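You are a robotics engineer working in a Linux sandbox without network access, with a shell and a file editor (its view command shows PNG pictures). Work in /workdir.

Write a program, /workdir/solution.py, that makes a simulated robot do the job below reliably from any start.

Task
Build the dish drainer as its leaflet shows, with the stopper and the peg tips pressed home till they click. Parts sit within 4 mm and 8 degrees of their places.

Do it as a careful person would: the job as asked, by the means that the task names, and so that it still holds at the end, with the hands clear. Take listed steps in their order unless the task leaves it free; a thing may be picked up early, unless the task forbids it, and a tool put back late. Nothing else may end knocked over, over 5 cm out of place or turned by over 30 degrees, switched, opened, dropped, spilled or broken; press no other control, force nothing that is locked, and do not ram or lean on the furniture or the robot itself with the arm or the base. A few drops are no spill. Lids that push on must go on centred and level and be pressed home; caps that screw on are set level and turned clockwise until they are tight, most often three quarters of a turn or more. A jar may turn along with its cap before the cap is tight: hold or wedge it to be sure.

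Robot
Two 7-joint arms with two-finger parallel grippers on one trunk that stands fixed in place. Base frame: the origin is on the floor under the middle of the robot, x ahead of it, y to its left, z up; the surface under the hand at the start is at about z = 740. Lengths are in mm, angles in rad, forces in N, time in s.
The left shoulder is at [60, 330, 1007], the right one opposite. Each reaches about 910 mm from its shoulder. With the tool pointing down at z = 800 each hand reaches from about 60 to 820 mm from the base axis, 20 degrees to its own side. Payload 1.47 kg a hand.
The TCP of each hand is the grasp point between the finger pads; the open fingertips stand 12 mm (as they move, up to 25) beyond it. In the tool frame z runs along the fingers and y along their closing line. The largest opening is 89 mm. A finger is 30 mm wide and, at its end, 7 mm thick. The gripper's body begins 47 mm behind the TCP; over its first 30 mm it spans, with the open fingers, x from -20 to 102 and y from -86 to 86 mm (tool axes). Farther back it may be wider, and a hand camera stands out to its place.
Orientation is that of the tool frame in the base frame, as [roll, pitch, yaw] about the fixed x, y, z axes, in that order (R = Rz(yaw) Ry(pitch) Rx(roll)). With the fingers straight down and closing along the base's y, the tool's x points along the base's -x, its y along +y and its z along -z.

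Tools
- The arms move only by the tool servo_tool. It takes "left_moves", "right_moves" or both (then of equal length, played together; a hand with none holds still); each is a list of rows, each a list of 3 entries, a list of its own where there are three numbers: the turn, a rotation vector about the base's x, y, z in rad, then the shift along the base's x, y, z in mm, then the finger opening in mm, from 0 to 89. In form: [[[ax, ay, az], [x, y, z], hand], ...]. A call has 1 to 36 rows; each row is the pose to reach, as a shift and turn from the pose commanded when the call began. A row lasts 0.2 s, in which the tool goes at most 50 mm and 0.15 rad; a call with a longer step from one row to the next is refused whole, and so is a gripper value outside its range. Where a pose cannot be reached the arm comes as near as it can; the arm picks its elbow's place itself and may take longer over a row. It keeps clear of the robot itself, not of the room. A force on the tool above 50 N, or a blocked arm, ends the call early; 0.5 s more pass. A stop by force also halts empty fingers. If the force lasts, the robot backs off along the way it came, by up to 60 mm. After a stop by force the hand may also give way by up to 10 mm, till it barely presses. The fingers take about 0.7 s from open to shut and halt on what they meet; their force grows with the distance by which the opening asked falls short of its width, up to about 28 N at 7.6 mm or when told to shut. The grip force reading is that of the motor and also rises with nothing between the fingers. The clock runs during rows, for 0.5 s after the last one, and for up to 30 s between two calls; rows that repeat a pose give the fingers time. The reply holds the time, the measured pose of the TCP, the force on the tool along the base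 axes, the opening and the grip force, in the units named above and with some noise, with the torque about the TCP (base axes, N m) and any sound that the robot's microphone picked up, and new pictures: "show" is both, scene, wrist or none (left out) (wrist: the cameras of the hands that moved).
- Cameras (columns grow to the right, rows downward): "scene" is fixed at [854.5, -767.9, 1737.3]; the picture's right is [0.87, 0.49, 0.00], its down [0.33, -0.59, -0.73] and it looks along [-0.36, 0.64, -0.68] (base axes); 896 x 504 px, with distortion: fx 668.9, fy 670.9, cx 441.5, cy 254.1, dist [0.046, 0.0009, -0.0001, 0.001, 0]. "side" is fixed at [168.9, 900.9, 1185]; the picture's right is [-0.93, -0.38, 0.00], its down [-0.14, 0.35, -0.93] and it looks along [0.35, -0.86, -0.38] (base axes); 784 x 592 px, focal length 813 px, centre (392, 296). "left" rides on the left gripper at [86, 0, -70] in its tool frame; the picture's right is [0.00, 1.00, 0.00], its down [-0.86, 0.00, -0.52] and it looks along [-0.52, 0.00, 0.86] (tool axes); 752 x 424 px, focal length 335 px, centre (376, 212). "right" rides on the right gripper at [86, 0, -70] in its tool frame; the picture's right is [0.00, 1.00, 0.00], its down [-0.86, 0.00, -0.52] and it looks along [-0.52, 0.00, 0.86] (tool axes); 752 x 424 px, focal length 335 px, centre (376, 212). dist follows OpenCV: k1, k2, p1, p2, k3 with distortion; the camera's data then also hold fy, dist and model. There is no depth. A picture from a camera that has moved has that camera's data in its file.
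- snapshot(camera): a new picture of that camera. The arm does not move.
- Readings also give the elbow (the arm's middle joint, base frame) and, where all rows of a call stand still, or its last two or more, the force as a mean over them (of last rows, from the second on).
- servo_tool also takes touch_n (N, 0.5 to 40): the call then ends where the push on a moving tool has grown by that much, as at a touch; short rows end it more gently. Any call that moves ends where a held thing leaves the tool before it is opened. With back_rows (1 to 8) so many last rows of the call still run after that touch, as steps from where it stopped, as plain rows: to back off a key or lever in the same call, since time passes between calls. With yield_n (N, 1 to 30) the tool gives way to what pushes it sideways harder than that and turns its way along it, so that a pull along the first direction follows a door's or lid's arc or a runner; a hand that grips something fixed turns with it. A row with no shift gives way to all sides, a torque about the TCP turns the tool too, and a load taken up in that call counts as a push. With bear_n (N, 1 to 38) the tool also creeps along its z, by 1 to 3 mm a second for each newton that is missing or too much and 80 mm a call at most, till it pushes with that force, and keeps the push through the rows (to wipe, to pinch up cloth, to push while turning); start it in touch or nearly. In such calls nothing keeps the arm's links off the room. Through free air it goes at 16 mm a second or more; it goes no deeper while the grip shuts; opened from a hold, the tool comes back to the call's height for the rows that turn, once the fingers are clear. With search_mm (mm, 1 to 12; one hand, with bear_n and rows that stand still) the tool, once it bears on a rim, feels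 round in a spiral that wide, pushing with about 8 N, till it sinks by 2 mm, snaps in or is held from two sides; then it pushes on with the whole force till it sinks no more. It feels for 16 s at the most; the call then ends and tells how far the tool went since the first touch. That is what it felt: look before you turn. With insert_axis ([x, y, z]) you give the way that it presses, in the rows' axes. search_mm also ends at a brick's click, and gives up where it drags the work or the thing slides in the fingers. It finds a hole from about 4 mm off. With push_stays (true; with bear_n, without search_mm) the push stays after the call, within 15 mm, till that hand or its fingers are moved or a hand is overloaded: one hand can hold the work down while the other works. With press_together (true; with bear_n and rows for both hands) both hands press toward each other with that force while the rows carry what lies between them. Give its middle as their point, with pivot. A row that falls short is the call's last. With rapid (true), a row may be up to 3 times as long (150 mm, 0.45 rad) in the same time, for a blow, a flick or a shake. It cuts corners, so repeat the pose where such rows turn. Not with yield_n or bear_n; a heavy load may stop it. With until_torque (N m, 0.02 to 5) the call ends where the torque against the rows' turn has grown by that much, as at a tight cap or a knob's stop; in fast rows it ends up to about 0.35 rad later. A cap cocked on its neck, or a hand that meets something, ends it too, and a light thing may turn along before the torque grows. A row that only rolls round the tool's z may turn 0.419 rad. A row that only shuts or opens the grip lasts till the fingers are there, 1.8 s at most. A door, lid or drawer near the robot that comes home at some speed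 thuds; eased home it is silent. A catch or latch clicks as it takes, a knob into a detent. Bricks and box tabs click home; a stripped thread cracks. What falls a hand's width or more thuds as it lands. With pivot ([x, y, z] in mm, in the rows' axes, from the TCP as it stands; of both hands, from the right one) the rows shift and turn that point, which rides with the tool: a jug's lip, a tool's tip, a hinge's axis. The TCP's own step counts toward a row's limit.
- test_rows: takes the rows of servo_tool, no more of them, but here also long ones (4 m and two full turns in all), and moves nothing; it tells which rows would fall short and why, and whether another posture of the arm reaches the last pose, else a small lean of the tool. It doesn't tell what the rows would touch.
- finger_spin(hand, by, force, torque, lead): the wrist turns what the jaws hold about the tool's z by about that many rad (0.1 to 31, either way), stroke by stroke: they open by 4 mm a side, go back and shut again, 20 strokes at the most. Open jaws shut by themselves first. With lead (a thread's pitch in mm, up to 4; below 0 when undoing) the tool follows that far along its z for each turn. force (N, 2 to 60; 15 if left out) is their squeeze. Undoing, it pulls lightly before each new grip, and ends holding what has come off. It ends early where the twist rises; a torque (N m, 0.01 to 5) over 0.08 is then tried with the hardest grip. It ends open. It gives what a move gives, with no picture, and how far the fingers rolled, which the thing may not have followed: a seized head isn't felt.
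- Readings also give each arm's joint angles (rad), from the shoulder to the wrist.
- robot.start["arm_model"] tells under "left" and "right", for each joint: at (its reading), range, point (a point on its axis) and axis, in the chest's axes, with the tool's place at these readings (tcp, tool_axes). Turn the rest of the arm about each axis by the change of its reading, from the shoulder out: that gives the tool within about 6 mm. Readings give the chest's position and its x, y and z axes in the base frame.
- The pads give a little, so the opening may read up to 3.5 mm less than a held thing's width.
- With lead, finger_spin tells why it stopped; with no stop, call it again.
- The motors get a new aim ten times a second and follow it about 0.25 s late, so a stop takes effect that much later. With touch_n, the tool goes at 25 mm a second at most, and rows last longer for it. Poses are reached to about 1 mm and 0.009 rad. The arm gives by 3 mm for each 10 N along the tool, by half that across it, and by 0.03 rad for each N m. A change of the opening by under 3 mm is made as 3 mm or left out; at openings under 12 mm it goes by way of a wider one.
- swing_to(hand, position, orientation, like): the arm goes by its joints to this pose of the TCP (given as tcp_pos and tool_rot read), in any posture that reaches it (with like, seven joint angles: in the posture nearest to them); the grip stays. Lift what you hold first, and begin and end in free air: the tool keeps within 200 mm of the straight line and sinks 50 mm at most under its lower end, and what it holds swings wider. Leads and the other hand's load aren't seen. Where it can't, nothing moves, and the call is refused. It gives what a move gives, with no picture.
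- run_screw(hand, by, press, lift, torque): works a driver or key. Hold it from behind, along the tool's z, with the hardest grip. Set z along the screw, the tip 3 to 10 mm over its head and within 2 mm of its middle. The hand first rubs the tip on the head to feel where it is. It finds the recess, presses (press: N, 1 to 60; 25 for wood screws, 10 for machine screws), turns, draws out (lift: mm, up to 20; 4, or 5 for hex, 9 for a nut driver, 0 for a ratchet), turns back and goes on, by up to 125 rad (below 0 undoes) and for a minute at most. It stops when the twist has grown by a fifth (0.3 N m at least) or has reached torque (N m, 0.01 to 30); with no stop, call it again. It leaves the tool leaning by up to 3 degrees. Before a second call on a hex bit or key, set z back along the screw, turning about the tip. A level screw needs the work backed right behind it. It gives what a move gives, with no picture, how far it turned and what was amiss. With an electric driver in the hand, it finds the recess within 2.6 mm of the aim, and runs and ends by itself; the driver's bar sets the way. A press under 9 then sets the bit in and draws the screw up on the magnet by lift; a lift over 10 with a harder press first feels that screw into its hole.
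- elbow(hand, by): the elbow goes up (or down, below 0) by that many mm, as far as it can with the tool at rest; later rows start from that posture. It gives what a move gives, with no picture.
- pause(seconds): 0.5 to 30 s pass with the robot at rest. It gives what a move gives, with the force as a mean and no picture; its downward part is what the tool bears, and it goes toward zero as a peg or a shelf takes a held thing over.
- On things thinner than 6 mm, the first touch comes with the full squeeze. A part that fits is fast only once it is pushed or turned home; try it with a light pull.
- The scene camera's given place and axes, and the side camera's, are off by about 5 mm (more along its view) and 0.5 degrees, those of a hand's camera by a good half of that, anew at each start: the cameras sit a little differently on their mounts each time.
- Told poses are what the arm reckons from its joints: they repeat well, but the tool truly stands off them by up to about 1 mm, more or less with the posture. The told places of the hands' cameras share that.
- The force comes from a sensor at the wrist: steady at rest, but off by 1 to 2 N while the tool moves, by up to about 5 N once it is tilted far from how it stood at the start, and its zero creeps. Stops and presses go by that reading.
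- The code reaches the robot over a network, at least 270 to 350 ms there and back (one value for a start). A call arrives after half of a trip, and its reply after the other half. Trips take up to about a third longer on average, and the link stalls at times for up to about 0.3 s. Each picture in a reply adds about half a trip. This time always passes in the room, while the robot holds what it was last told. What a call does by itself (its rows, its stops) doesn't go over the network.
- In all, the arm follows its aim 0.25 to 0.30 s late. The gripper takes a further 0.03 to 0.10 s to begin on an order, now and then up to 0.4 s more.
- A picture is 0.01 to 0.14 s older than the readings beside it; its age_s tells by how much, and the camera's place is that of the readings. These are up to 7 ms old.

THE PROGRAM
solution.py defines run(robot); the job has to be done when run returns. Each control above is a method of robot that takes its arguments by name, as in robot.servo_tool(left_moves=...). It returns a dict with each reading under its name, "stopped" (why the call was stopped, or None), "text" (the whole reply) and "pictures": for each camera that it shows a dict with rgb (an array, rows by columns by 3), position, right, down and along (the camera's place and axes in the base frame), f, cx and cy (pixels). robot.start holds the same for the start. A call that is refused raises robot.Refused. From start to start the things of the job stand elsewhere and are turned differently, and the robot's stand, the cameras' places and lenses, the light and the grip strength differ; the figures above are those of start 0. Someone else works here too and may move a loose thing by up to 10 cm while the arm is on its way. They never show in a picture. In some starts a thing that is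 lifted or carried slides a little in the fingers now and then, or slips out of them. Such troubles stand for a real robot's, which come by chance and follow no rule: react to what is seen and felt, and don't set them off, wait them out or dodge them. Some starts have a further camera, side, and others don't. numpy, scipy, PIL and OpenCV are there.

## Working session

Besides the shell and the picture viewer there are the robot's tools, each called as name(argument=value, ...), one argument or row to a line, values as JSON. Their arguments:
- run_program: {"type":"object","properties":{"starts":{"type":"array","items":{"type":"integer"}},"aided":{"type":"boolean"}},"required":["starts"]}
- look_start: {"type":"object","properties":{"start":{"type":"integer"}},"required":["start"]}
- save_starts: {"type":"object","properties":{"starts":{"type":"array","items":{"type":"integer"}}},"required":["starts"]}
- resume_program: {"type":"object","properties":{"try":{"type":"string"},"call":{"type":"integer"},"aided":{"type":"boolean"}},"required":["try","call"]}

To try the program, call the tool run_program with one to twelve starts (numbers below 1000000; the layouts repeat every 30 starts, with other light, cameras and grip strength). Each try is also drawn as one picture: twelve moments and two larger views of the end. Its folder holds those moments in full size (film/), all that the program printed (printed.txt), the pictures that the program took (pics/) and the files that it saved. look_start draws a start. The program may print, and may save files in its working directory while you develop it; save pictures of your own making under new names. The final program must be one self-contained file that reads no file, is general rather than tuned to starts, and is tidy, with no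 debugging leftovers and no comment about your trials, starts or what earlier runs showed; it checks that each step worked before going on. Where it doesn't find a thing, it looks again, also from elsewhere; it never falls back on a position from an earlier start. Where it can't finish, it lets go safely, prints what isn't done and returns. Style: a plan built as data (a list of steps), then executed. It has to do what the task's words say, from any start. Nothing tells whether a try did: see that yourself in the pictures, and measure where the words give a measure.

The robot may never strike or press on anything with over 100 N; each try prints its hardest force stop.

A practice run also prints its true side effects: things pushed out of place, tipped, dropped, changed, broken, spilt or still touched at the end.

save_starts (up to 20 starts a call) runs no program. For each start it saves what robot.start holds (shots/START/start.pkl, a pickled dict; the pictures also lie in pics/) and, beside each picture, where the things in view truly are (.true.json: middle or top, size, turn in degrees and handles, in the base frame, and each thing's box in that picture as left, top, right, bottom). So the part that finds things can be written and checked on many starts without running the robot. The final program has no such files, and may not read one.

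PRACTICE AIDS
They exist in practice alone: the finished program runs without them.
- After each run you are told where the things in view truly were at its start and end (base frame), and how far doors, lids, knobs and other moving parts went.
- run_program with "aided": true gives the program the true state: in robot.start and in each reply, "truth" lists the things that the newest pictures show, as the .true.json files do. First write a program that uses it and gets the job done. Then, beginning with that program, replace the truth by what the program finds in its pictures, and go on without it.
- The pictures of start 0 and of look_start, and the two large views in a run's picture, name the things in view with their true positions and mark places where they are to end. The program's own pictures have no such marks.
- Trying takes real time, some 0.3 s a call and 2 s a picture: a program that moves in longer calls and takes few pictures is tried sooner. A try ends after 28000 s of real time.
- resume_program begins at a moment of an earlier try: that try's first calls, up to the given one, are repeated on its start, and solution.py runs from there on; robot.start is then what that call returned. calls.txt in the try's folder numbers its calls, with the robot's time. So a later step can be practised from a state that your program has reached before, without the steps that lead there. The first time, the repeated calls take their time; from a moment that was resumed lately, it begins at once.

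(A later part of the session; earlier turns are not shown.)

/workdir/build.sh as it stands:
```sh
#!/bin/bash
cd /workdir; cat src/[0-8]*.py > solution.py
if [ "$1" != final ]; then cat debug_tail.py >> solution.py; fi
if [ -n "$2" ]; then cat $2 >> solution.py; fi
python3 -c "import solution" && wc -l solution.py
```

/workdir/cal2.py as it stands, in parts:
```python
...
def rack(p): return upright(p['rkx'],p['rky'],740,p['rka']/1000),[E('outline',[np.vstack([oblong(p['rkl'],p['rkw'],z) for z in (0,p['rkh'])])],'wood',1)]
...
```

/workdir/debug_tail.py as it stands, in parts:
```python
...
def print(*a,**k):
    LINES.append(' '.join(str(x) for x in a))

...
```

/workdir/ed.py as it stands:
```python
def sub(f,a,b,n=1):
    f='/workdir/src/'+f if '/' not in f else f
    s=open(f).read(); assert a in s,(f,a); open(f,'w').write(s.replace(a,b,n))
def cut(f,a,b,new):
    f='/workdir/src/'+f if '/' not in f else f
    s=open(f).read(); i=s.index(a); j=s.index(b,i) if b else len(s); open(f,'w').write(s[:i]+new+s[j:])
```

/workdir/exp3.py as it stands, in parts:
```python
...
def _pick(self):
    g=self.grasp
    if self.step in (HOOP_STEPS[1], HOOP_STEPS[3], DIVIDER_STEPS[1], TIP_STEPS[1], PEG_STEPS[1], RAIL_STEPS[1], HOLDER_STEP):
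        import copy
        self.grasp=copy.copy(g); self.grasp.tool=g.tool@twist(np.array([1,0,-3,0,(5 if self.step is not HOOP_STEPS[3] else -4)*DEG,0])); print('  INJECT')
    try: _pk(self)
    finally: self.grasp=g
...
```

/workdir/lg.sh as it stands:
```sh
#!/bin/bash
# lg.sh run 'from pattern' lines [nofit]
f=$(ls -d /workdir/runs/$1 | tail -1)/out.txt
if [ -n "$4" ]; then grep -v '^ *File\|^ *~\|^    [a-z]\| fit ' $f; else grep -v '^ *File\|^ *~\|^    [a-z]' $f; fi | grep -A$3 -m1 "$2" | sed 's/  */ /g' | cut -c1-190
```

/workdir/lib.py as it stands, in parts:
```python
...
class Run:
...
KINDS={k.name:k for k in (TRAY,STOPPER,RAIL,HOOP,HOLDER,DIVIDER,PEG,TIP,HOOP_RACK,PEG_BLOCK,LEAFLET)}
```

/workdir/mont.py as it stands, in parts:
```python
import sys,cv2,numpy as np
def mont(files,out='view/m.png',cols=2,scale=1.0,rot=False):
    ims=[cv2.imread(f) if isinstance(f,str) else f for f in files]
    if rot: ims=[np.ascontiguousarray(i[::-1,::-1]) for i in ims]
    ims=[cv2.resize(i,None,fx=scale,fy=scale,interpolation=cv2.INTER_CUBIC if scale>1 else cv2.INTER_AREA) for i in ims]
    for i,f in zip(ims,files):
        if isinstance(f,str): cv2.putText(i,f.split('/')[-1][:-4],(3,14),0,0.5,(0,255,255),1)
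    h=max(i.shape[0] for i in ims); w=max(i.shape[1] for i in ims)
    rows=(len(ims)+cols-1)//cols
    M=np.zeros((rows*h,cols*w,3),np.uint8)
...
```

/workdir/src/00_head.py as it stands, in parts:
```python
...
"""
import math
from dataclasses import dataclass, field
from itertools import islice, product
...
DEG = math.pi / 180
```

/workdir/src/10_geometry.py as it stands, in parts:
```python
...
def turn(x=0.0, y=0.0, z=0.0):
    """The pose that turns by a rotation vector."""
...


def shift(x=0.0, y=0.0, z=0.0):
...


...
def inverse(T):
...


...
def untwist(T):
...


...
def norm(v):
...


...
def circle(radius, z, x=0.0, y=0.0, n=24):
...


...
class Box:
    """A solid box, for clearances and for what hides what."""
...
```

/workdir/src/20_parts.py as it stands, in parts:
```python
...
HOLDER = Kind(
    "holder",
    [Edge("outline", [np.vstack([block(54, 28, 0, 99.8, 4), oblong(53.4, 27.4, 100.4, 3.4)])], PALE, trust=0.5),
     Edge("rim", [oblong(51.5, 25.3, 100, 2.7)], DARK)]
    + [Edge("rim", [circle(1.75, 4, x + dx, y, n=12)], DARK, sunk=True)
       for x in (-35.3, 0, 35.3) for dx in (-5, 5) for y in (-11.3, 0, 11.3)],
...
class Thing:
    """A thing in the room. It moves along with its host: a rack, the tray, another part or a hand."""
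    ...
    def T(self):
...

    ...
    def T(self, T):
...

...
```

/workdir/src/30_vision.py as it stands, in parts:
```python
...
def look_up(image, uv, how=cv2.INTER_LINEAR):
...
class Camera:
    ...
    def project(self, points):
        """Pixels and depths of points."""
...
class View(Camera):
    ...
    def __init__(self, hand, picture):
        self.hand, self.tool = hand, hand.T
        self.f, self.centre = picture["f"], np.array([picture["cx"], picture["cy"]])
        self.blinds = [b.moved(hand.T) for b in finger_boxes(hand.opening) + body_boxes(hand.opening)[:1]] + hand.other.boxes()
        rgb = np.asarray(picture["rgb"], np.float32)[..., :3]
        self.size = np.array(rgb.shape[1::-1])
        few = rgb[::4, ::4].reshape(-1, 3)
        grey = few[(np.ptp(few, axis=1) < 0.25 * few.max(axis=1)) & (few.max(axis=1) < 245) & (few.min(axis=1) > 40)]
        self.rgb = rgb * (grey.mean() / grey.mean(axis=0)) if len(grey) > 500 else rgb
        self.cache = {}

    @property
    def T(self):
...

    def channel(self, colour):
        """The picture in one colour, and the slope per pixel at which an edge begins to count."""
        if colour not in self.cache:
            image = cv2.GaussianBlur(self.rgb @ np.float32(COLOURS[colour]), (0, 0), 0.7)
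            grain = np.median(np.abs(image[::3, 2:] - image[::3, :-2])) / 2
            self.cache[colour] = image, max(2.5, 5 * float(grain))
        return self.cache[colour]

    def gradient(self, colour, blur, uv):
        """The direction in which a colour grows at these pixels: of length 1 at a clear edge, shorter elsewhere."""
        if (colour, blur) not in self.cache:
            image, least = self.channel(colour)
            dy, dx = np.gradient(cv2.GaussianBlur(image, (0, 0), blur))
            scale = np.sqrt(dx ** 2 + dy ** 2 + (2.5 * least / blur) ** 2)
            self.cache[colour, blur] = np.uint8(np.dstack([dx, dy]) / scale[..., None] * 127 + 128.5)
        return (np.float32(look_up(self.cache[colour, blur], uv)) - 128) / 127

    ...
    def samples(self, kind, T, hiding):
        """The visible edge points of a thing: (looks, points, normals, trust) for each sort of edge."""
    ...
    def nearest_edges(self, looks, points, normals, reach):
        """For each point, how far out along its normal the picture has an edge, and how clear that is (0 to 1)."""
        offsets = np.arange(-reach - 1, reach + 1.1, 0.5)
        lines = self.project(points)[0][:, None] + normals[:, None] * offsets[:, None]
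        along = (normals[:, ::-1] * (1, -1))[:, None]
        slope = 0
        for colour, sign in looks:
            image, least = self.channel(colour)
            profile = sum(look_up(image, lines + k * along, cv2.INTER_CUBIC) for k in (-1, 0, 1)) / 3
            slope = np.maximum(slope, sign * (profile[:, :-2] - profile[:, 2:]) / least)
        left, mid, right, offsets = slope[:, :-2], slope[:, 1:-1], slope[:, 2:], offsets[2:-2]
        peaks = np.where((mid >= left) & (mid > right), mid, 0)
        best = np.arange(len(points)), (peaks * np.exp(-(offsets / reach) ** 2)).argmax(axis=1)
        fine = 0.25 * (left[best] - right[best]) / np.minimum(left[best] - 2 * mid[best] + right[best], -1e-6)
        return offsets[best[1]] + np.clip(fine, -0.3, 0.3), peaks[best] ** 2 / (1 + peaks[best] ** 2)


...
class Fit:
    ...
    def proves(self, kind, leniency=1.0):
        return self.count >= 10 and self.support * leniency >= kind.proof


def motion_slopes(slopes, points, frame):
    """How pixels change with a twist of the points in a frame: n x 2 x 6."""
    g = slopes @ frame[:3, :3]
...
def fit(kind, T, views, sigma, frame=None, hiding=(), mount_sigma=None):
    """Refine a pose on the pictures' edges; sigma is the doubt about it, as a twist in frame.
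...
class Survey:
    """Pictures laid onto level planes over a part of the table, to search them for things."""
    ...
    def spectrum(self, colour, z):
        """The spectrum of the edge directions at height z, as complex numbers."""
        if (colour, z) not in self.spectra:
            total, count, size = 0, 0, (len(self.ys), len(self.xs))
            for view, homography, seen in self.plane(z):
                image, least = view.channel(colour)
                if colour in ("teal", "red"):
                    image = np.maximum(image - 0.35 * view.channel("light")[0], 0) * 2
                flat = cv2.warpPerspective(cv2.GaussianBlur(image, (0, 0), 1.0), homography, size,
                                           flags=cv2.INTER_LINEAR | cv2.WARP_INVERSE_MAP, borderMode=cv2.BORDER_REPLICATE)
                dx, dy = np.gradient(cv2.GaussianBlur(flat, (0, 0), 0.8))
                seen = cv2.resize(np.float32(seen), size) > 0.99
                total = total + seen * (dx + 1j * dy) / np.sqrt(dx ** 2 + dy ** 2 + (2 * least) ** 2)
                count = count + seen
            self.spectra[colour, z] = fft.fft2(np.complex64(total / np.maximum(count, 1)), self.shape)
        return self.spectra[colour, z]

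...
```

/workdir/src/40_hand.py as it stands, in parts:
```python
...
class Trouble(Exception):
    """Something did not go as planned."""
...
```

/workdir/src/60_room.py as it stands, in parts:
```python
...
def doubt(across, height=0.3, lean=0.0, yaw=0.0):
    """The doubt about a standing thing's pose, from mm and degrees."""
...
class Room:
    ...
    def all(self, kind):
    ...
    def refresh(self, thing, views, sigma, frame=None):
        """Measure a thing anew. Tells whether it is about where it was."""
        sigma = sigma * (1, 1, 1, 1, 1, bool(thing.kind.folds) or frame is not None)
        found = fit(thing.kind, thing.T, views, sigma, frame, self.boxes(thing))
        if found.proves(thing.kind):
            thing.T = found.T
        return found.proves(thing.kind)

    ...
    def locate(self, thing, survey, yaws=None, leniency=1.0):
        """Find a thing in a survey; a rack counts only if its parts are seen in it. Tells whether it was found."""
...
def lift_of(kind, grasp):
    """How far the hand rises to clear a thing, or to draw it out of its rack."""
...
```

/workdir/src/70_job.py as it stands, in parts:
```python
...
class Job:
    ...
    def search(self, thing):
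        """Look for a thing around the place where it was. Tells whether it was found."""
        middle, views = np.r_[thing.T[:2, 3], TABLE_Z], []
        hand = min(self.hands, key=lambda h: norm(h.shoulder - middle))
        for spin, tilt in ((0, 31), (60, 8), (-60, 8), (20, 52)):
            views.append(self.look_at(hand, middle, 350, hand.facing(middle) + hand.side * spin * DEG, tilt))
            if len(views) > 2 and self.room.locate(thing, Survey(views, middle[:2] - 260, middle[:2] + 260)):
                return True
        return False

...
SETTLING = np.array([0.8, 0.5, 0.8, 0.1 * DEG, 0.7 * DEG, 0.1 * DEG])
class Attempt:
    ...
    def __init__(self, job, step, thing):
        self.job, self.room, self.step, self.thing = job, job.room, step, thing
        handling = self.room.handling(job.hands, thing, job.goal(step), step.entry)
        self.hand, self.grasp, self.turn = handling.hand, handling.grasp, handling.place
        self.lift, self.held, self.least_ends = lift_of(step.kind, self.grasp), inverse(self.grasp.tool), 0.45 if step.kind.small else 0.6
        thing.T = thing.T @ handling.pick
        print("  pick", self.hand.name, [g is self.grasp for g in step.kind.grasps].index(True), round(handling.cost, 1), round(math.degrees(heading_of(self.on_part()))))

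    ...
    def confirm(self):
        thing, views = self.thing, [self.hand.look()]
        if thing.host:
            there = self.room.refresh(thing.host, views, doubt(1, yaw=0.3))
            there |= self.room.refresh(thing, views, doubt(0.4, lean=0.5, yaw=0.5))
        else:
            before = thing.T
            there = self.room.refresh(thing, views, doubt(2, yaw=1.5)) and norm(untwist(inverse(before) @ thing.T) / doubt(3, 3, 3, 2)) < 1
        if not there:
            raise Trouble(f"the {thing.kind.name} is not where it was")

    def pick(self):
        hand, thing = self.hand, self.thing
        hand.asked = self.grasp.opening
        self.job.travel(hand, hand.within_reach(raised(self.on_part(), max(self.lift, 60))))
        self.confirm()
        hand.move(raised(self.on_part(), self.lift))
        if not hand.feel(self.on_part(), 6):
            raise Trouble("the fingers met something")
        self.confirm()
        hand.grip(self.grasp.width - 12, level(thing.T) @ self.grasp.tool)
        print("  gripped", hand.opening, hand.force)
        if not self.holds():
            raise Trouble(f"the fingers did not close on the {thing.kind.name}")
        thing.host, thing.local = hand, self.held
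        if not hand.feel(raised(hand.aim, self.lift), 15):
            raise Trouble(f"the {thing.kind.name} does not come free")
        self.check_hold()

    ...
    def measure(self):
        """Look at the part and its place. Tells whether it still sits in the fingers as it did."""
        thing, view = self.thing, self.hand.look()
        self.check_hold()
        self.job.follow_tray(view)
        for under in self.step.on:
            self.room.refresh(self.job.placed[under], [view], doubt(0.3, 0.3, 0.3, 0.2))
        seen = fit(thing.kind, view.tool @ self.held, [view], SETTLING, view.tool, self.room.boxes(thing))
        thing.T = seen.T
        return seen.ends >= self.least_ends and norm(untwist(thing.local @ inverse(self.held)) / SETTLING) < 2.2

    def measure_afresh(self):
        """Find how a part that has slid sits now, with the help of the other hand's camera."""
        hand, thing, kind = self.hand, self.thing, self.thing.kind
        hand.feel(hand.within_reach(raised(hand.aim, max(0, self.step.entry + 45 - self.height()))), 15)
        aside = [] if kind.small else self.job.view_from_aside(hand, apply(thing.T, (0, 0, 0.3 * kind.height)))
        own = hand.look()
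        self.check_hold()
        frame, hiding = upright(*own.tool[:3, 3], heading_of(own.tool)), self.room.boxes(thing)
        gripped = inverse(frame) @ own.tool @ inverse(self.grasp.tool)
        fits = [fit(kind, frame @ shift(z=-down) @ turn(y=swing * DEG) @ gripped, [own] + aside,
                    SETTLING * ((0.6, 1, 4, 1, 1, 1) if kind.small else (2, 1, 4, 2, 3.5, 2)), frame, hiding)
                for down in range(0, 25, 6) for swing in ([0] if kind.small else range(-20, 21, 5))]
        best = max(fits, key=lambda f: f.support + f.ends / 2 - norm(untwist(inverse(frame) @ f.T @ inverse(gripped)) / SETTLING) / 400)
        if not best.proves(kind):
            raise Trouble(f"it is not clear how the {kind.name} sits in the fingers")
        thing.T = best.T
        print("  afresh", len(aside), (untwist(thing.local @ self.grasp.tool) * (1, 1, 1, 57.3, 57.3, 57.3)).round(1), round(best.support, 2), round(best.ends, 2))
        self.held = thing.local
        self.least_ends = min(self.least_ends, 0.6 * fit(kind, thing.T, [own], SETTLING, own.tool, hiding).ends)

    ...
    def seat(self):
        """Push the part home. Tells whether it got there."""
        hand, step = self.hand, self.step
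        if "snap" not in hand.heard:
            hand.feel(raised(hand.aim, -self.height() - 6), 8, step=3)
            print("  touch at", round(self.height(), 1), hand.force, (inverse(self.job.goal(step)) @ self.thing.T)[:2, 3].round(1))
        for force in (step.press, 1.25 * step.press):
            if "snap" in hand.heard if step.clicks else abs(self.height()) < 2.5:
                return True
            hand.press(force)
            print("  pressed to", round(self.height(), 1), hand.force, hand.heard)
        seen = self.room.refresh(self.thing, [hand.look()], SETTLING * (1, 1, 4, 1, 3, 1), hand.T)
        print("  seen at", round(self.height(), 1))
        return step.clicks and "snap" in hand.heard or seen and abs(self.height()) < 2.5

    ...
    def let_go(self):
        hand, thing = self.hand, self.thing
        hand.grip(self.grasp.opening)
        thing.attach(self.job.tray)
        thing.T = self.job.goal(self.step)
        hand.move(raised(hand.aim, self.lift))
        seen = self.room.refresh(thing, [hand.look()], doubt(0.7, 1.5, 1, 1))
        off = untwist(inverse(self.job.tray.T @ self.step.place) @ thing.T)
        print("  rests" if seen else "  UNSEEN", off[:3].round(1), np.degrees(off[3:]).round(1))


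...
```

```bash
cd /workdir; cp -r src /tmp/src_bak_$(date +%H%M); cat > /tmp/e.py <<'EOF'
from ed import *
sub('00_head.py','import math\n','import copy\nimport math\n')
sub('30_vision.py','''        self.cache = {}

    @property''','''        self.cache, self.open = {}, np.ones(rgb.shape[:2], np.float32)

    @property''')
sub('30_vision.py','''    def channel(self, colour):''','''    def ignoring(self, things):
        """This view with the edges of known things blotted out."""
        view = copy.copy(self)
        view.cache, view.open = {}, self.open.copy()
        for thing in things:
            for _, X, _, _ in self.samples(thing.kind, thing.T, []):
                for u, v in self.project(X)[0]:
                    cv2.circle(view.open, (int(u), int(v)), 2, 0.0, -1)
        return view

    def channel(self, colour):''')
sub('30_vision.py','''            self.cache[colour, blur] = np.uint8(np.dstack([dx, dy]) / scale[..., None] * 127 + 128.5)''','''            self.cache[colour, blur] = np.uint8(np.dstack([dx, dy]) * (self.open / scale)[..., None] * 127 + 128.5)''')
sub('30_vision.py','''        peaks = np.where((mid >= left) & (mid > right), mid, 0)''','''        peaks = np.where((mid >= left) & (mid > right), mid, 0) * look_up(self.open, lines[:, 2:-2])''')
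sub('30_vision.py','''                seen = cv2.resize(np.float32(seen), size) > 0.99
                total = total + seen * (dx''','''                seen = cv2.resize(np.float32(seen), size) > 0.99
                total = total + seen * cv2.warpPerspective(view.open, homography, size, flags=cv2.INTER_LINEAR | cv2.WARP_INVERSE_MAP) * (dx''')
sub('30_vision.py','''        return self.count >= 10 and self.support * leniency >= kind.proof
''','''        return self.count >= 10 and self.support * leniency >= kind.proof

    def disproves(self, kind):
        return self.count >= 20 and self.support < kind.proof
''')
sub('60_room.py','''        """Measure a thing anew. Tells whether it is about where it was."""''','''        """Measure a thing anew about where it was, and give the fit."""''')
sub('60_room.py','''            thing.T = found.T
        return found.proves(thing.kind)''','''            thing.T = found.T
        return found''')
cut('70_job.py','        if thing.host:\n            there =','    def pick(self):','''        kind, rack, before = thing.kind, thing.host, thing.T
        if rack:
            gone = not self.room.refresh(rack, views, doubt(1, yaw=0.3)).proves(rack.kind)
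            gone &= self.room.refresh(thing, views, doubt(0.4, lean=0.5, yaw=0.5)).disproves(kind)
        else:
            gone = self.room.refresh(thing, views, doubt(2, yaw=1.5)).disproves(kind)
            gone |= norm(untwist(inverse(before) @ thing.T) / doubt(3, 3, 3, 2)) > 1
        if gone:
            raise Trouble(f"the {kind.name} is not where it was")

''')
sub('70_job.py','''        self.lift, self.held, self.least_ends = lift_of(step.kind, self.grasp), inverse(self.grasp.tool), 0.45 if step.kind.small else 0.6
''','''        self.lift, self.least_ends = lift_of(step.kind, self.grasp), 0.45 if step.kind.small else 0.6
        self.held = self.seen_as = inverse(self.grasp.tool)
''')
sub('70_job.py','norm(untwist(thing.local @ inverse(self.held)) / SETTLING) < 2.2','norm(untwist(thing.local @ inverse(self.seen_as)) / SETTLING) < (3.2 if thing.kind is HOLDER else 2.2)')
sub('70_job.py','''        fits = [fit(kind, frame @ shift(z=-down) @ turn(y=swing * DEG) @ gripped, [own] + aside,''','''        views = [own] + [view.ignoring(t for t in self.room.all(kind) if t is not thing) for view in aside]
        fits = [fit(kind, frame @ shift(z=-down) @ turn(y=swing * DEG) @ gripped, views,''')
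sub('70_job.py','''        self.held = thing.local
        self.least_ends = min(self.least_ends, 0.6 * fit(kind, thing.T, [own], SETTLING, own.tool, hiding).ends)''','''        alone = fit(kind, thing.T, [own], SETTLING, own.tool, hiding)
        self.held, self.seen_as, self.least_ends = thing.local, inverse(own.tool) @ alone.T, min(self.least_ends, 0.6 * alone.ends)''')
sub('70_job.py','''SETTLING * (1, 1, 4, 1, 3, 1), hand.T)''','''SETTLING * (1, 1, 4, 1, 3, 1), hand.T).proves(step.kind)''')
sub('70_job.py','''doubt(0.7, 1.5, 1, 1))
''','''doubt(0.7, 1.5, 1, 1)).proves(thing.kind)
''')
sub('70_job.py','''            if len(views) > 2 and self.room.locate(thing, Survey(views, middle[:2] - 260, middle[:2] + 260)):
                return True
        return False''','''        NOTES.append((thing.kind.name,thing.T,[v.n for v in views],[(t.kind.name,t.T) for t in self.room.things if t is not thing]))
        return self.room.locate(thing, Survey(views, middle[:2] - 260, middle[:2] + 260))''')
EOF
python3 /tmp/e.py; ./build.sh; cat t9.py; ./lg.sh '018_start16' 'hoop 6' 75 | grep -v 'genexpr\|listcomp' | cut -c1-150 | tail -32
```

```text
1470 solution.py
from lib import *
for d in sys.argv[1:]:
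    R=Run(d); last=None
    for f in R.fits:
        if f[1]!='tray' and f[10].startswith('measure_afresh') and f[6][2]>2:
            k=KINDS[f[1]]; views=[]
            for vn,hn,tool,op,m in f[9]:
                v=R.view(vn); v.tool=tool; views.append(v)
            own=views[0]; hid=[Box(a,b) for a,b in f[8]]
            g=k.grasps[0]; start=own.tool@inverse(g.tool)
            frame=upright(*own.tool[:3,3],heading_of(own.tool)); t=time.time()
            S=np.array([1.5,.5,3,.2*DEG,2.5*DEG,.2*DEG])
            res=[]
            for down in (0,6,12,18):
                for a in range(-15,16,5):
                    r=fit(k,frame@shift(z=-down)@turn(y=a*DEG)@inverse(frame)@start,views,S,frame,hid)
                    e=untwist(inverse(own.tool)@r.T@g.tool)*(1,1,1,57.3,57.3,57.3)
                    res.append((r.support+r.ends/2-0.01*np.hypot(e[2]/3,e[4]/2.5),r.support,r.ends,e[[0,2,4]].round(1),r.count))
            res.sort(key=lambda r:-r[0]); b=res[0]; o=next(r for r in res if np.abs(r[3]-b[3]).max()>2.5)
            print(d[-2:],f[0],f[1],len(views),'%.2f s%.2f e%.2f'%b[:3],b[3],b[4],'| 2nd %.2f'%o[0],o[3],o[4],round(time.time()-t,1))
 #353 fit hoop [521.5 109.4 784.8 0. 12.7] d=[-13.7 -0.1 3.8] [-0.1 6.5 -0.1] sup 0.52 e 0.71 n 254 measure_afresh<put<carry_out
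 #353 fit hoop [520.2 109.4 784.5 0. 10.8] d=[-7. -0.1 -0.2] [-0.1 3.4 -0.1] sup 0.54 e 0.74 n 252 measure_afresh<put<carry_out
 #353 fit hoop [519.5 109.4 784.3 -0. 9.6] d=[ 0.6 -0.1 -3.7] [-0.1 -0.4 -0.1] sup 0.54 e 0.73 n 250 measure_afresh<put<carry_out
 #353 fit hoop [505.2 109.9 801.5 -0.4 1.6] d=[-3.8 0.5 11.9] [ 0.1 2.6 -0.5] sup 0.60 e 0.62 n 265 measure_afresh<put<carry_out
 #353 fit hoop [498.9 110.1 798.6 -0.4 3.8] d=[-2.7 0.6 5.7] [ 0.1 3. -0.5] sup 0.49 e 0.46 n 257 measure_afresh<put<carry_out
 #353 fit hoop [499.3 110.2 801.3 -0.5 4.4] d=[5.2 0.7 5.4] [ 0.1 -1.4 -0.6] sup 0.53 e 0.59 n 257 measure_afresh<put<carry_out
 #353 fit hoop [498.9 110.2 801.4 -0.6 5.6] d=[12.6 0.8 3.1] [ 0.2 -5.2 -0.7] sup 0.55 e 0.64 n 256 measure_afresh<put<carry_out
 #353 fit hoop [480.7 109. 807.9 0.1 15.4] d=[ 1.2 -0.4 2.7] [-0.1 -0.4 0. ] sup 0.45 e 0.48 n 200 measure_afresh<put<carry_out
 #353 fit hoop [480.1 109.1 807.9 0.2 17.1] d=[ 8.8 -0.3 -0.3] [-0.1 -3.7 0.1] sup 0.45 e 0.48 n 200 measure_afresh<put<carry_out
 #353 fit hoop [521.6 109.5 784.7 0. 12.9] d=[-11.7 -0. 9.4] [-0.1 6.3 -0.1] sup 0.53 e 0.72 n 254 measure_afresh<put<carry_out
 #353 fit hoop [520.2 109.4 784.3 0. 10.8] d=[-5.6 -0.1 5.5] [-0.1 3.4 -0.1] sup 0.54 e 0.73 n 253 measure_afresh<put<carry_out
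 #353 fit hoop [519.3 109.4 784.1 -0. 9.3] d=[ 1.4 -0.1 2.1] [-0.1 -0.1 -0.1] sup 0.54 e 0.74 n 249 measure_afresh<put<carry_out
 #353 fit hoop [518.5 109.4 783.9 0. 7.6] d=[ 8.6 -0.1 -0.6] [-0.1 -3.4 -0.1] sup 0.54 e 0.74 n 250 measure_afresh<put<carry_out
 #353 fit hoop [497.4 110. 795.9 -0.2 3.5] d=[-4.3 0.5 9. ] [ 0.1 2.7 -0.3] sup 0.48 e 0.43 n 255 measure_afresh<put<carry_out
 #353 fit hoop [497.8 109.7 798. -0. 5.3] d=[3.4 0.2 7.9] [ 0.1 -0.5 -0.1] sup 0.57 e 0.48 n 224 measure_afresh<put<carry_out
 #353 fit hoop [489.3 109.5 795. 0.1 8.9] d=[3.2 0.1 0.9] [-0. -1.9 0. ] sup 0.47 e 0.39 n 223 measure_afresh<put<carry_out
 #353 fit hoop [487.5 109.8 795.3 -0.1 11.4] d=[ 9.6 0.3 -1.8] [ 0.1 -4.4 -0.2] sup 0.44 e 0.37 n 236 measure_afresh<put<carry_out
 #353 fit hoop [476.8 109. 808.6 0.1 19.1] d=[ 3.3 -0.4 4.9] [-0.1 -1.8 0. ] sup 0.45 e 0.47 n 198 measure_afresh<put<carry_out
 afresh 1 [-1.1 0. 7.2 0.1 3.2 0.4] 0.61 0.67
 #353 fit hoop [502.2 110. 803.2 -0.3 1.1] d=[-3.4 0.1 1.6] [ 0. 1.4 -0. ] sup 0.59 e 0.87 n 142 measure_afresh<put<carry_out
 #357 fit tray [502. 114.8 740.5 -89.9 0.1] d=[-0.8 0. -0.1] [0. 0. 0.1] sup 0.81 e 0.77 n 585 follow_tray<measure<line_up
 #357 fit rail [552.4 182.7 745.5 -90. 0.7] d=[ 0.3 0. -0.2] [-0. -0.1 0.1] sup 0.92 e 0.91 n 253 measure<line_up
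 #357 fit rail [452.4 182.7 745.6 -90. 0.6] d=[ 0.2 -0. -0.1] [-0. -0.1 0. ] sup 0.90 e 0.90 n 122 measure<line_up
 #357 fit hoop [501.9 109.8 790.6 -0.3 1.1] d=[-1.2 0. 0.6] [ 0. 0.5 -0. ] sup 0.57 e 0.91 n 142 measure<line_up<put
 #359 fit tray [501.9 114.4 740.6 -89.9 0.1] d=[ 0.5 -0.1 0.1] [ 0. -0. 0.] sup 0.83 e 0.82 n 592 follow_tray<measure<line_up
 #359 fit rail [552.3 182.5 745.6 -90. 0.7] d=[-0.2 0.1 -0. ] [-0. -0. 0.] sup 0.94 e 0.93 n 249 measure<line_up
 #359 fit rail [452.3 182.3 745.7 -90. 0.7] d=[-0.1 0.1 -0. ] [-0. -0. -0.] sup 0.91 e 0.92 n 95 measure<line_up
 #359 fit hoop [505.1 110.8 767.4 -0.3 0.3] d=[ 0.3 -0. -0. ] [ 0. -0.1 -0. ] sup 0.59 e 0.95 n 143 measure<line_up<put
 probe True -5.0 [-0.2 0.3 -0.5] [-0.2 -0.2]
 touch at -6.2 [-0.3 0.4 -0.4] [ 0.5 -0.2]
 pressed to -6.7 [-4.5 1.6 11.9] 
 pressed to -6.8 [-5. 1.4 14.9] 
```

```bash
cd /workdir; cat > t9.py <<'EOF'
from lib import *
for d in sys.argv[1:]:
    R=Run(d); done=set()
    for f in R.fits:
        if f[1]=='hoop' and f[10].startswith('measure_afresh') and len(f[9])==2 and f[0] not in done:
            done.add(f[0]); k=KINDS[f[1]]; views=[]
            for vn,hn,tool,op,m in f[9]:
                v=R.view(vn); v.tool=tool; views.append(v)
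            own=views[0]; hid=[Box(a,b) for a,b in f[8]]
            others=[Thing(k,g[3]) for g in R.fits if g[0]<f[0] and g[1]=='hoop' and g[10].startswith('let_go')]
            frame=f[7]; start=frame@turn(y=20*DEG)@inverse(frame)@f[2]; g=inverse(start)@own.tool
            for vs in (views,[own,views[1].ignoring(others)]):
                t=time.time(); res=[]
                for down in range(0,25,6):
                    for a in range(-20,21,5):
                        r=fit(k,frame@shift(z=-down)@turn(y=a*DEG)@inverse(frame)@start,vs,SETTLING*(2,1,4,2,3.5,2),frame,hid)
                        e=untwist(inverse(own.tool)@r.T@g)
                        res.append((r.support+r.ends/2-norm(untwist(inverse(frame)@r.T@inverse(start)@frame)/SETTLING)/400,r.support,r.ends,(e*(1,1,1,57.3,57.3,57.3))[[0,2,4]].round(1),r.count))
                res.sort(key=lambda r:-r[0]); b=res[0]; o=next(r for r in res if np.abs(r[3]-b[3]).max()>2.5)
                print(d[-2:],f[0],len(others),'%.2f s%.2f e%.2f'%b[:3],b[3],b[4],'| 2nd %.2f'%o[0],o[3],o[4],round(time.time()-t,1))
EOF
python3 t9.py '018_start16' '018_start17' '018_start19'
```

```text
16 353 5 0.92 s0.61 e0.67 [-1.2  7.2  3.2] 266 | 2nd 0.84 [ 1.1 21.7 10.1] 249 3.5
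16 353 5 0.76 s0.55 e0.47 [0.6 7.8 1.8] 231 | 2nd 0.65 [-0.1 -5.5  1.5] 260 3.6
16 375 5 1.03 s0.65 e0.80 [-0.3 -0.1  1.8] 266 | 2nd 0.83 [0.1 8.3 1.3] 267 3.6
16 375 5 0.85 s0.57 e0.61 [-1.2  0.1  2.4] 268 | 2nd 0.68 [-0.1 -1.1 -3.9] 201 3.5
17 226 2 1.24 s0.80 e0.94 [-2.4 10.7  2.7] 234 | 2nd 1.21 [ 0.3 12.   0.1] 233 3.5
17 226 2 1.17 s0.73 e0.96 [-2.1 11.4  1.9] 264 | 2nd 1.10 [ 0.5 12.3 -0.2] 262 3.5
17 268 3 1.27 s0.80 e0.94 [-0.1  0.8  0.5] 218 | 2nd 1.06 [-4.1 -2.2  5.6] 224 3.5
17 268 3 1.18 s0.71 e0.95 [-0.2  0.7  0.6] 218 | 2nd 1.01 [-4.8 -2.9  6.7] 228 3.6
19 309 1 1.02 s0.70 e0.72 [-2.1 11.7  1.6] 225 | 2nd 0.93 [-1.7  4.6  1.1] 220 3.4
19 309 1 1.00 s0.68 e0.71 [-2.3 11.7  1.7] 226 | 2nd 0.91 [-1.   5.2  0.4] 221 3.3
19 384 2 1.08 s0.72 e0.77 [-1.1  1.7  7.3] 240 | 2nd 0.88 [0.5 9.6 6.8] 243 3.3
19 384 2 1.04 s0.68 e0.77 [-1.   1.8  7.1] 239 | 2nd 0.85 [0.1 6.  6.6] 240 3.2
```

```bash
cd /workdir; python3 t8.py 018_start16:353 018_start17:226 018_start19:309 018_start16:375
```

```text
(no output)
```

View /workdir/view/m.png

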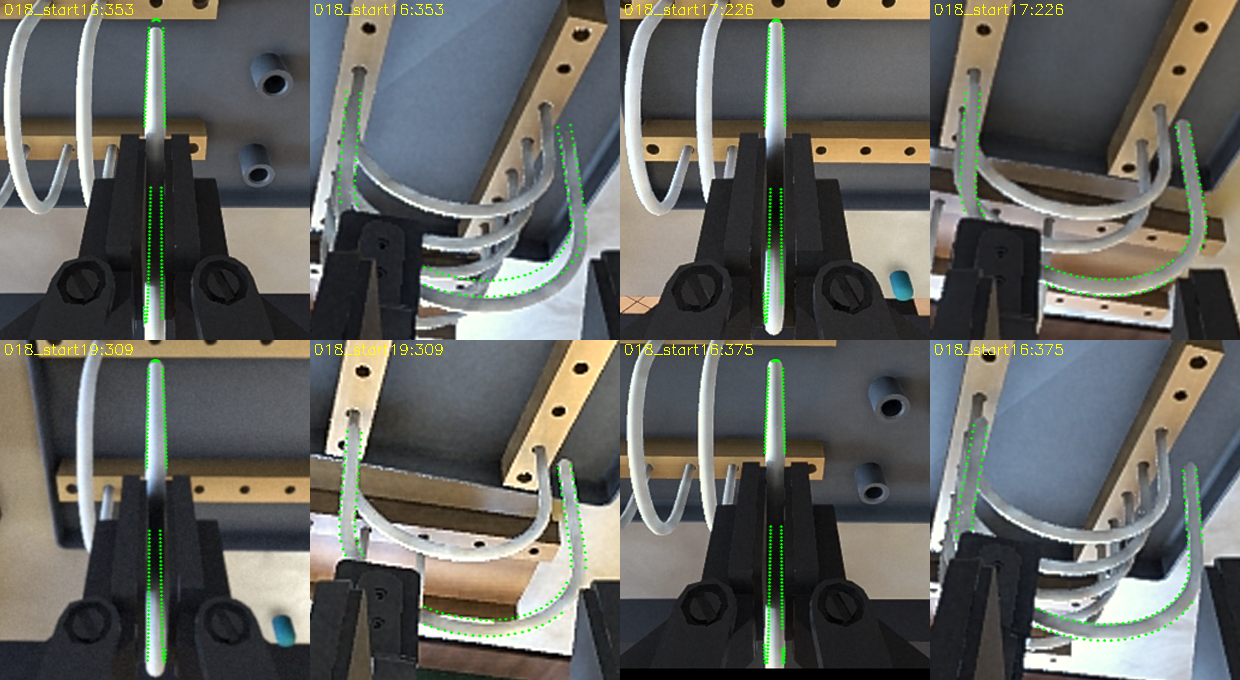

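```bash
cd /workdir; sed -i 's/for down in range(0,25,6)/for down in range(-3,25,3)/; s/range(-20,21,5)/range(-15,16,3)/; s/SETTLING\*(2,1,4,2,3.5,2)/SETTLING*(1.5,1,2,2,2,2)/' t9.py; python3 t9.py '018_start16' '018_start19'
```

```text
16 353 5 1.13 s0.74 e0.79 [0.9 0.5 1.2] 236 | 2nd 0.98 [0.8 7.5 1.8] 235 8.3
16 353 5 0.91 s0.62 e0.59 [1.1 0.7 1. ] 237 | 2nd 0.75 [-0.5  6.8  2.9] 233 8.4
16 375 5 1.05 s0.65 e0.80 [-0.  -0.   1.7] 263 | 2nd 0.84 [-0.1 -5.5  1.1] 258 8.5
16 375 5 0.88 s0.57 e0.63 [-0.   0.1  1.7] 263 | 2nd 0.71 [ 1.8  6.8 -5.3] 224 8.9
19 309 1 1.02 s0.70 e0.72 [-2.6 11.6  1.9] 226 | 2nd 0.96 [ 0.1 13.2 -0.5] 224 8.3
19 309 1 1.00 s0.68 e0.72 [-1.8 11.8  1.3] 225 | 2nd 0.92 [ 2.  21.8 -3. ] 254 8.4
19 384 2 1.08 s0.72 e0.77 [-1.1  1.6  7.3] 243 | 2nd 0.89 [ 2.7 21.5  5. ] 251 8.5
19 384 2 1.04 s0.68 e0.76 [-1.3  1.7  7.4] 240 | 2nd 0.86 [0.9 6.5 5.8] 241 8.4
```

```bash
cd /workdir; cat > /tmp/e.py <<'EOF'
from ed import *
cut('70_job.py','        views = [own] + [view.ignoring','        best = max(fits','''        fits = [fit(kind, frame @ shift(z=-down) @ turn(y=swing * DEG) @ gripped, [own] + aside,
                    SETTLING * ((0.6, 1, 2, 1, 1, 1) if kind.small else (1.5, 1, 2, 2, 2, 2)), frame, hiding)
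                for down in range(-3, 25, 3) for swing in ([0] if kind.small else range(-18, 19, 3))]
''')
EOF
python3 /tmp/e.py; ./build.sh
```

```text
1469 solution.py
```

run_program(
  starts=[5,25,4,6,26,16],
)

```text
start 5: the program ran to its end; ended at 1086 s after 589 calls; force stops 0; side effects: none; picture: runs/021_start5/film.png
truly, at the start (base frame, mm): bamboo rail middle [477.0, 269.0, 750.0], turned -101.0 degrees; bamboo rail middle [514.0, -111.0, 750.0], turned -90.0 degrees; plate hoop middle [595.0, 337.0, 794.0], turned -3.0 degrees; plate hoop middle [631.0, 335.0, 794.0], turned -3.0 degrees; plate hoop middle [667.0, 333.0, 794.0], turned -3.0 degrees; plate hoop middle [703.0, 331.0, 794.0], turned -3.0 degrees; plate hoop middle [739.0, 329.0, 794.0], turned -3.0 degrees; plate hoop middle [775.0, 326.0, 794.0], turned -3.0 degrees; glass peg middle [630.0, -282.0, 801.0], turned 85.0 degrees; glass peg middle [585.0, -279.0, 801.0], turned 85.0 degrees; glass peg middle [541.0, -275.0, 801.0], turned 85.0 degrees; cream cutlery holder middle [694.0, -192.0, 790.0], turned -93.0 degrees; divider middle [674.0, -286.0, 800.0], turned -95.0 degrees; divider middle [719.0, -290.0, 800.0], turned -95.0 degrees; peg tip middle [822.0, -224.0, 750.0], turned -57.0 degrees; peg tip middle [437.0, 88.0, 750.0], turned 7.0 degrees
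truly, at the end (base frame, mm): bamboo rail middle [703.0, 132.0, 755.0], turned 90.0 degrees; bamboo rail middle [603.0, 132.0, 755.0], turned -90.0 degrees; plate hoop middle [653.0, 205.0, 795.0], turned -90.0 degrees; plate hoop middle [652.0, 175.0, 795.0], turned -90.0 degrees; plate hoop middle [653.0, 146.0, 795.0], turned -90.0 degrees; plate hoop middle [653.0, 118.0, 795.0], turned -90.0 degrees; plate hoop middle [652.0, 86.0, 795.0], turned 90.0 degrees; plate hoop middle [776.0, 325.0, 794.0], turned -4.0 degrees; glass peg middle [580.0, -10.0, 802.0], turned 106.0 degrees; glass peg middle [652.0, -10.0, 802.0], turned 130.0 degrees; glass peg middle [724.0, -10.0, 802.0], turned 59.0 degrees; cream cutlery holder middle [696.0, -76.0, 795.0], turned -90.0 degrees; divider middle [714.0, -76.0, 805.0], turned -91.0 degrees; divider middle [678.0, -76.0, 805.0], turned -90.0 degrees; peg tip middle [580.0, -10.0, 858.0], turned -70.0 degrees; peg tip middle [652.0, -10.0, 858.0], turned 31.0 degrees
 cpu 98.7 calls 589 undone ['hoop 6 in'] 1 troubles

start 25: the program ran to its end; ended at 381 s after 189 calls; force stops 0; side effects: dry hoop0 is still touched; picture: runs/021_start25/film.png
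truly, at the start (base frame, mm): bamboo rail middle [475.0, 247.0, 750.0], turned -100.0 degrees; bamboo rail middle [505.0, -66.0, 750.0], turned -84.0 degrees; plate hoop middle [588.0, 360.0, 794.0], turned -7.0 degrees; plate hoop middle [624.0, 356.0, 794.0], turned -7.0 degrees; plate hoop middle [659.0, 351.0, 794.0], turned -7.0 degrees; plate hoop middle [695.0, 347.0, 794.0], turned -7.0 degrees; plate hoop middle [731.0, 342.0, 794.0], turned -7.0 degrees; plate hoop middle [767.0, 338.0, 794.0], turned -7.0 degrees; glass peg middle [743.0, -283.0, 801.0], turned 91.0 degrees; glass peg middle [698.0, -284.0, 801.0], turned 91.0 degrees; glass peg middle [653.0, -284.0, 801.0], turned 91.0 degrees; cream cutlery holder middle [684.0, -186.0, 790.0], turned -71.0 degrees; divider middle [787.0, -283.0, 800.0], turned -89.0 degrees; divider middle [832.0, -282.0, 800.0], turned -89.0 degrees; peg tip middle [896.0, -133.0, 750.0], turned -41.0 degrees; peg tip middle [515.0, 114.0, 750.0], turned 94.0 degrees
truly, at the end (base frame, mm): bamboo rail middle [703.0, 132.0, 755.0], turned -90.0 degrees; bamboo rail middle [603.0, 132.0, 755.0], turned -90.0 degrees; plate hoop middle [650.0, 204.0, 819.0], turned -89.0 degrees; plate hoop middle [624.0, 355.0, 794.0], turned -7.0 degrees; plate hoop middle [660.0, 351.0, 794.0], turned -7.0 degrees; plate hoop middle [695.0, 346.0, 794.0], turned -7.0 degrees; plate hoop middle [731.0, 342.0, 794.0], turned -7.0 degrees; plate hoop middle [765.0, 337.0, 794.0], turned -7.0 degrees; glass peg middle [743.0, -283.0, 801.0], turned 91.0 degrees; glass peg middle [698.0, -284.0, 801.0], turned 91.0 degrees; glass peg middle [653.0, -284.0, 801.0], turned 91.0 degrees; cream cutlery holder middle [684.0, -186.0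, 790.0], turned -71.0 degrees; divider middle [787.0, -283.0, 800.0], turned -89.0 degrees; divider middle [832.0, -282.0, 800.0], turned -89.0 degrees; peg tip middle [896.0, -133.0, 750.0], turned -41.0 degrees; peg tip middle [515.0, 114.0, 750.0], turned 94.0 degrees
RuntimeError('still held') cpu 54.5 calls 189 undone ['hoop 1 in', 'hoop 2 in', 'hoop 3 in', 'hoop 4 in'] 1 troubles

start 4: the program ran to its end; ended at 1000 s after 543 calls; force stops 0; side effects: none; picture: runs/021_start4/film.png
truly, at the start (base frame, mm): bamboo rail middle [462.0, 273.0, 750.0], turned -76.0 degrees; bamboo rail middle [493.0, -40.0, 750.0], turned 81.0 degrees; plate hoop middle [577.0, 331.0, 794.0], turned 7.0 degrees; plate hoop middle [613.0, 336.0, 794.0], turned 7.0 degrees; plate hoop middle [649.0, 341.0, 794.0], turned 7.0 degrees; plate hoop middle [684.0, 345.0, 794.0], turned 7.0 degrees; plate hoop middle [720.0, 350.0, 794.0], turned 7.0 degrees; plate hoop middle [756.0, 354.0, 794.0], turned 7.0 degrees; glass peg middle [655.0, -301.0, 801.0], turned 99.0 degrees; glass peg middle [611.0, -308.0, 801.0], turned 99.0 degrees; glass peg middle [567.0, -315.0, 801.0], turned 99.0 degrees; cream cutlery holder middle [677.0, -193.0, 790.0], turned -88.0 degrees; divider middle [699.0, -294.0, 800.0], turned -81.0 degrees; divider middle [743.0, -287.0, 800.0], turned -81.0 degrees; peg tip middle [425.0, -266.0, 750.0], turned -171.0 degrees; peg tip middle [849.0, -256.0, 750.0], turned -23.0 degrees
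truly, at the end (base frame, mm): bamboo rail middle [702.0, 133.0, 755.0], turned -90.0 degrees; bamboo rail middle [602.0, 132.0, 755.0], turned 90.0 degrees; plate hoop middle [651.0, 204.0, 795.0], turned 91.0 degrees; plate hoop middle [652.0, 176.0, 795.0], turned 90.0 degrees; plate hoop middle [652.0, 147.0, 795.0], turned 91.0 degrees; plate hoop middle [652.0, 118.0, 795.0], turned 91.0 degrees; plate hoop middle [652.0, 89.0, 795.0], turned 91.0 degrees; plate hoop middle [653.0, 60.0, 795.0], turned 90.0 degrees; glass peg middle [580.0, -10.0, 802.0], turned 118.0 degrees; glass peg middle [652.0, -10.0, 802.0], turned 153.0 degrees; glass peg middle [724.0, -10.0, 802.0], turned 73.0 degrees; cream cutlery holder middle [694.0, -75.0, 795.0], turned -90.0 degrees; divider middle [713.0, -75.0, 805.0], turned -90.0 degrees; divider middle [676.0, -76.0, 805.0], turned -90.0 degrees; peg tip middle [724.0, -10.0, 858.0], turned -114.0 degrees; peg tip middle [580.0, -10.0, 858.0], turned -13.0 degrees
 cpu 78.4 calls 543 undone [] 0 troubles

start 6: the program ran to its end; ended at 1077 s after 569 calls; force stops 0; side effects: none; picture: runs/021_start6/film.png
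truly, at the start (base frame, mm): bamboo rail middle [411.0, 364.0, 750.0], turned -121.0 degrees; bamboo rail middle [434.0, 38.0, 750.0], turned -85.0 degrees; plate hoop middle [514.0, 401.0, 794.0], turned 0.0 degrees; plate hoop middle [550.0, 401.0, 794.0], turned 0.0 degrees; plate hoop middle [586.0, 401.0, 794.0], turned 0.0 degrees; plate hoop middle [622.0, 401.0, 794.0], turned 0.0 degrees; plate hoop middle [658.0, 401.0, 794.0], turned 0.0 degrees; plate hoop middle [694.0, 401.0, 794.0], turned 0.0 degrees; glass peg middle [537.0, -174.0, 801.0], turned 113.0 degrees; glass peg middle [496.0, -191.0, 801.0], turned 113.0 degrees; glass peg middle [454.0, -209.0, 801.0], turned 113.0 degrees; cream cutlery holder middle [873.0, -119.0, 790.0], turned 36.0 degrees; divider middle [577.0, -157.0, 800.0], turned -67.0 degrees; divider middle [619.0, -139.0, 800.0], turned -67.0 degrees; peg tip middle [392.0, -230.0, 750.0], turned -32.0 degrees; peg tip middle [679.0, -143.0, 750.0], turned -90.0 degrees
truly, at the end (base frame, mm): bamboo rail middle [652.0, 182.0, 755.0], turned 90.0 degrees; bamboo rail middle [553.0, 182.0, 755.0], turned -90.0 degrees; plate hoop middle [602.0, 254.0, 795.0], turned -90.0 degrees; plate hoop middle [602.0, 225.0, 795.0], turned -90.0 degrees; plate hoop middle [602.0, 194.0, 795.0], turned -90.0 degrees; plate hoop middle [602.0, 168.0, 795.0], turned -90.0 degrees; plate hoop middle [603.0, 139.0, 795.0], turned -90.0 degrees; plate hoop middle [603.0, 108.0, 795.0], turned -90.0 degrees; glass peg middle [531.0, 40.0, 802.0], turned 137.0 degrees; glass peg middle [602.0, 40.0, 802.0], turned 151.0 degrees; glass peg middle [674.0, 40.0, 802.0], turned 97.0 degrees; cream cutlery holder middle [645.0, -26.0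, 795.0], turned 89.0 degrees; divider middle [663.0, -26.0, 805.0], turned -91.0 degrees; divider middle [626.0, -25.0, 805.0], turned 88.0 degrees; peg tip middle [674.0, 40.0, 858.0], turned 30.0 degrees; peg tip middle [602.0, 40.0, 858.0], turned -105.0 degrees
 cpu 83.1 calls 569 undone [] 0 troubles

start 26: the program ran to its end; ended at 611 s after 319 calls; force stops 0; side effects: dry hoop5 is still touched; picture: runs/021_start26/film.png
truly, at the start (base frame, mm): bamboo rail middle [461.0, 288.0, 750.0], turned -101.0 degrees; bamboo rail middle [473.0, -54.0, 750.0], turned -81.0 degrees; plate hoop middle [555.0, 385.0, 794.0], turned 7.0 degrees; plate hoop middle [591.0, 390.0, 794.0], turned 7.0 degrees; plate hoop middle [627.0, 395.0, 794.0], turned 7.0 degrees; plate hoop middle [662.0, 399.0, 794.0], turned 7.0 degrees; plate hoop middle [698.0, 404.0, 794.0], turned 7.0 degrees; plate hoop middle [734.0, 408.0, 794.0], turned 7.0 degrees; glass peg middle [657.0, -242.0, 801.0], turned 87.0 degrees; glass peg middle [612.0, -240.0, 801.0], turned 87.0 degrees; glass peg middle [567.0, -238.0, 801.0], turned 87.0 degrees; cream cutlery holder middle [644.0, -126.0, 790.0], turned -108.0 degrees; divider middle [701.0, -244.0, 800.0], turned -93.0 degrees; divider middle [746.0, -246.0, 800.0], turned -93.0 degrees; peg tip middle [468.0, -233.0, 750.0], turned -55.0 degrees; peg tip middle [832.0, -271.0, 750.0], turned -74.0 degrees
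truly, at the end (base frame, mm): bamboo rail middle [702.0, 182.0, 755.0], turned 90.0 degrees; bamboo rail middle [602.0, 183.0, 755.0], turned -90.0 degrees; plate hoop middle [652.0, 258.0, 795.0], turned 89.0 degrees; plate hoop middle [652.0, 226.0, 795.0], turned 90.0 degrees; plate hoop middle [652.0, 199.0, 795.0], turned 89.0 degrees; plate hoop middle [652.0, 168.0, 795.0], turned 90.0 degrees; plate hoop middle [652.0, 139.0, 795.0], turned 90.0 degrees; plate hoop middle [654.0, 109.0, 796.0], turned -91.0 degrees; glass peg middle [657.0, -242.0, 801.0], turned 87.0 degrees; glass peg middle [612.0, -240.0, 801.0], turned 87.0 degrees; glass peg middle [567.0, -238.0, 801.0], turned 87.0 degrees; cream cutlery holder middle [644.0, -126.0, 790.0], turned -108.0 degrees; divider middle [701.0, -244.0, 800.0], turned -93.0 degrees; divider middle [746.0, -246.0, 800.0], turned -93.0 degrees; peg tip middle [468.0, -233.0, 750.0], turned -55.0 degrees; peg tip middle [832.0, -271.0, 750.0], turned -74.0 degrees
RuntimeError('still held') cpu 63.3 calls 319 undone ['hoop 6 in', 'cutlery h', 'divider 1', 'divider 2'] 1 troubles

start 16: the program ran to its end; ended at 1084 s after 574 calls; force stops 0; side effects: none; picture: runs/021_start16/film.png
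truly, at the start (base frame, mm): bamboo rail middle [321.0, 315.0, 750.0], turned -114.0 degrees; bamboo rail middle [336.0, -15.0, 750.0], turned 89.0 degrees; plate hoop middle [448.0, 388.0, 794.0], turned 6.0 degrees; plate hoop middle [484.0, 392.0, 794.0], turned 6.0 degrees; plate hoop middle [519.0, 396.0, 794.0], turned 6.0 degrees; plate hoop middle [555.0, 399.0, 794.0], turned 6.0 degrees; plate hoop middle [591.0, 403.0, 794.0], turned 6.0 degrees; plate hoop middle [627.0, 407.0, 794.0], turned 6.0 degrees; glass peg middle [523.0, -239.0, 801.0], turned 105.0 degrees; glass peg middle [480.0, -250.0, 801.0], turned 105.0 degrees; glass peg middle [436.0, -262.0, 801.0], turned 105.0 degrees; cream cutlery holder middle [493.0, -121.0, 790.0], turned -81.0 degrees; divider middle [566.0, -228.0, 800.0], turned -75.0 degrees; divider middle [609.0, -217.0, 800.0], turned -75.0 degrees; peg tip middle [290.0, -132.0, 750.0], turned -166.0 degrees; peg tip middle [315.0, 143.0, 750.0], turned 68.0 degrees
truly, at the end (base frame, mm): bamboo rail middle [552.0, 183.0, 755.0], turned -90.0 degrees; bamboo rail middle [452.0, 183.0, 755.0], turned 90.0 degrees; plate hoop middle [502.0, 255.0, 795.0], turned -90.0 degrees; plate hoop middle [501.0, 226.0, 795.0], turned -90.0 degrees; plate hoop middle [501.0, 197.0, 795.0], turned -90.0 degrees; plate hoop middle [501.0, 168.0, 795.0], turned -90.0 degrees; plate hoop middle [501.0, 139.0, 795.0], turned -90.0 degrees; plate hoop middle [501.0, 110.0, 795.0], turned -90.0 degrees; glass peg middle [431.0, 40.0, 802.0], turned 132.0 degrees; glass peg middle [502.0, 40.0, 802.0], turned 147.0 degrees; glass peg middle [574.0, 40.0, 802.0], turned 170.0 degrees; cream cutlery holder middle [545.0, -25.0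, 795.0], turned -90.0 degrees; divider middle [561.0, -122.0, 753.0], turned 14.0 degrees; divider middle [563.0, -26.0, 805.0], turned 90.0 degrees; peg tip middle [574.0, 40.0, 858.0], turned -112.0 degrees; peg tip middle [502.0, 40.0, 858.0], turned 4.0 degrees
 cpu 91.1 calls 574 undone ['divider 2'] 1 troubles
```

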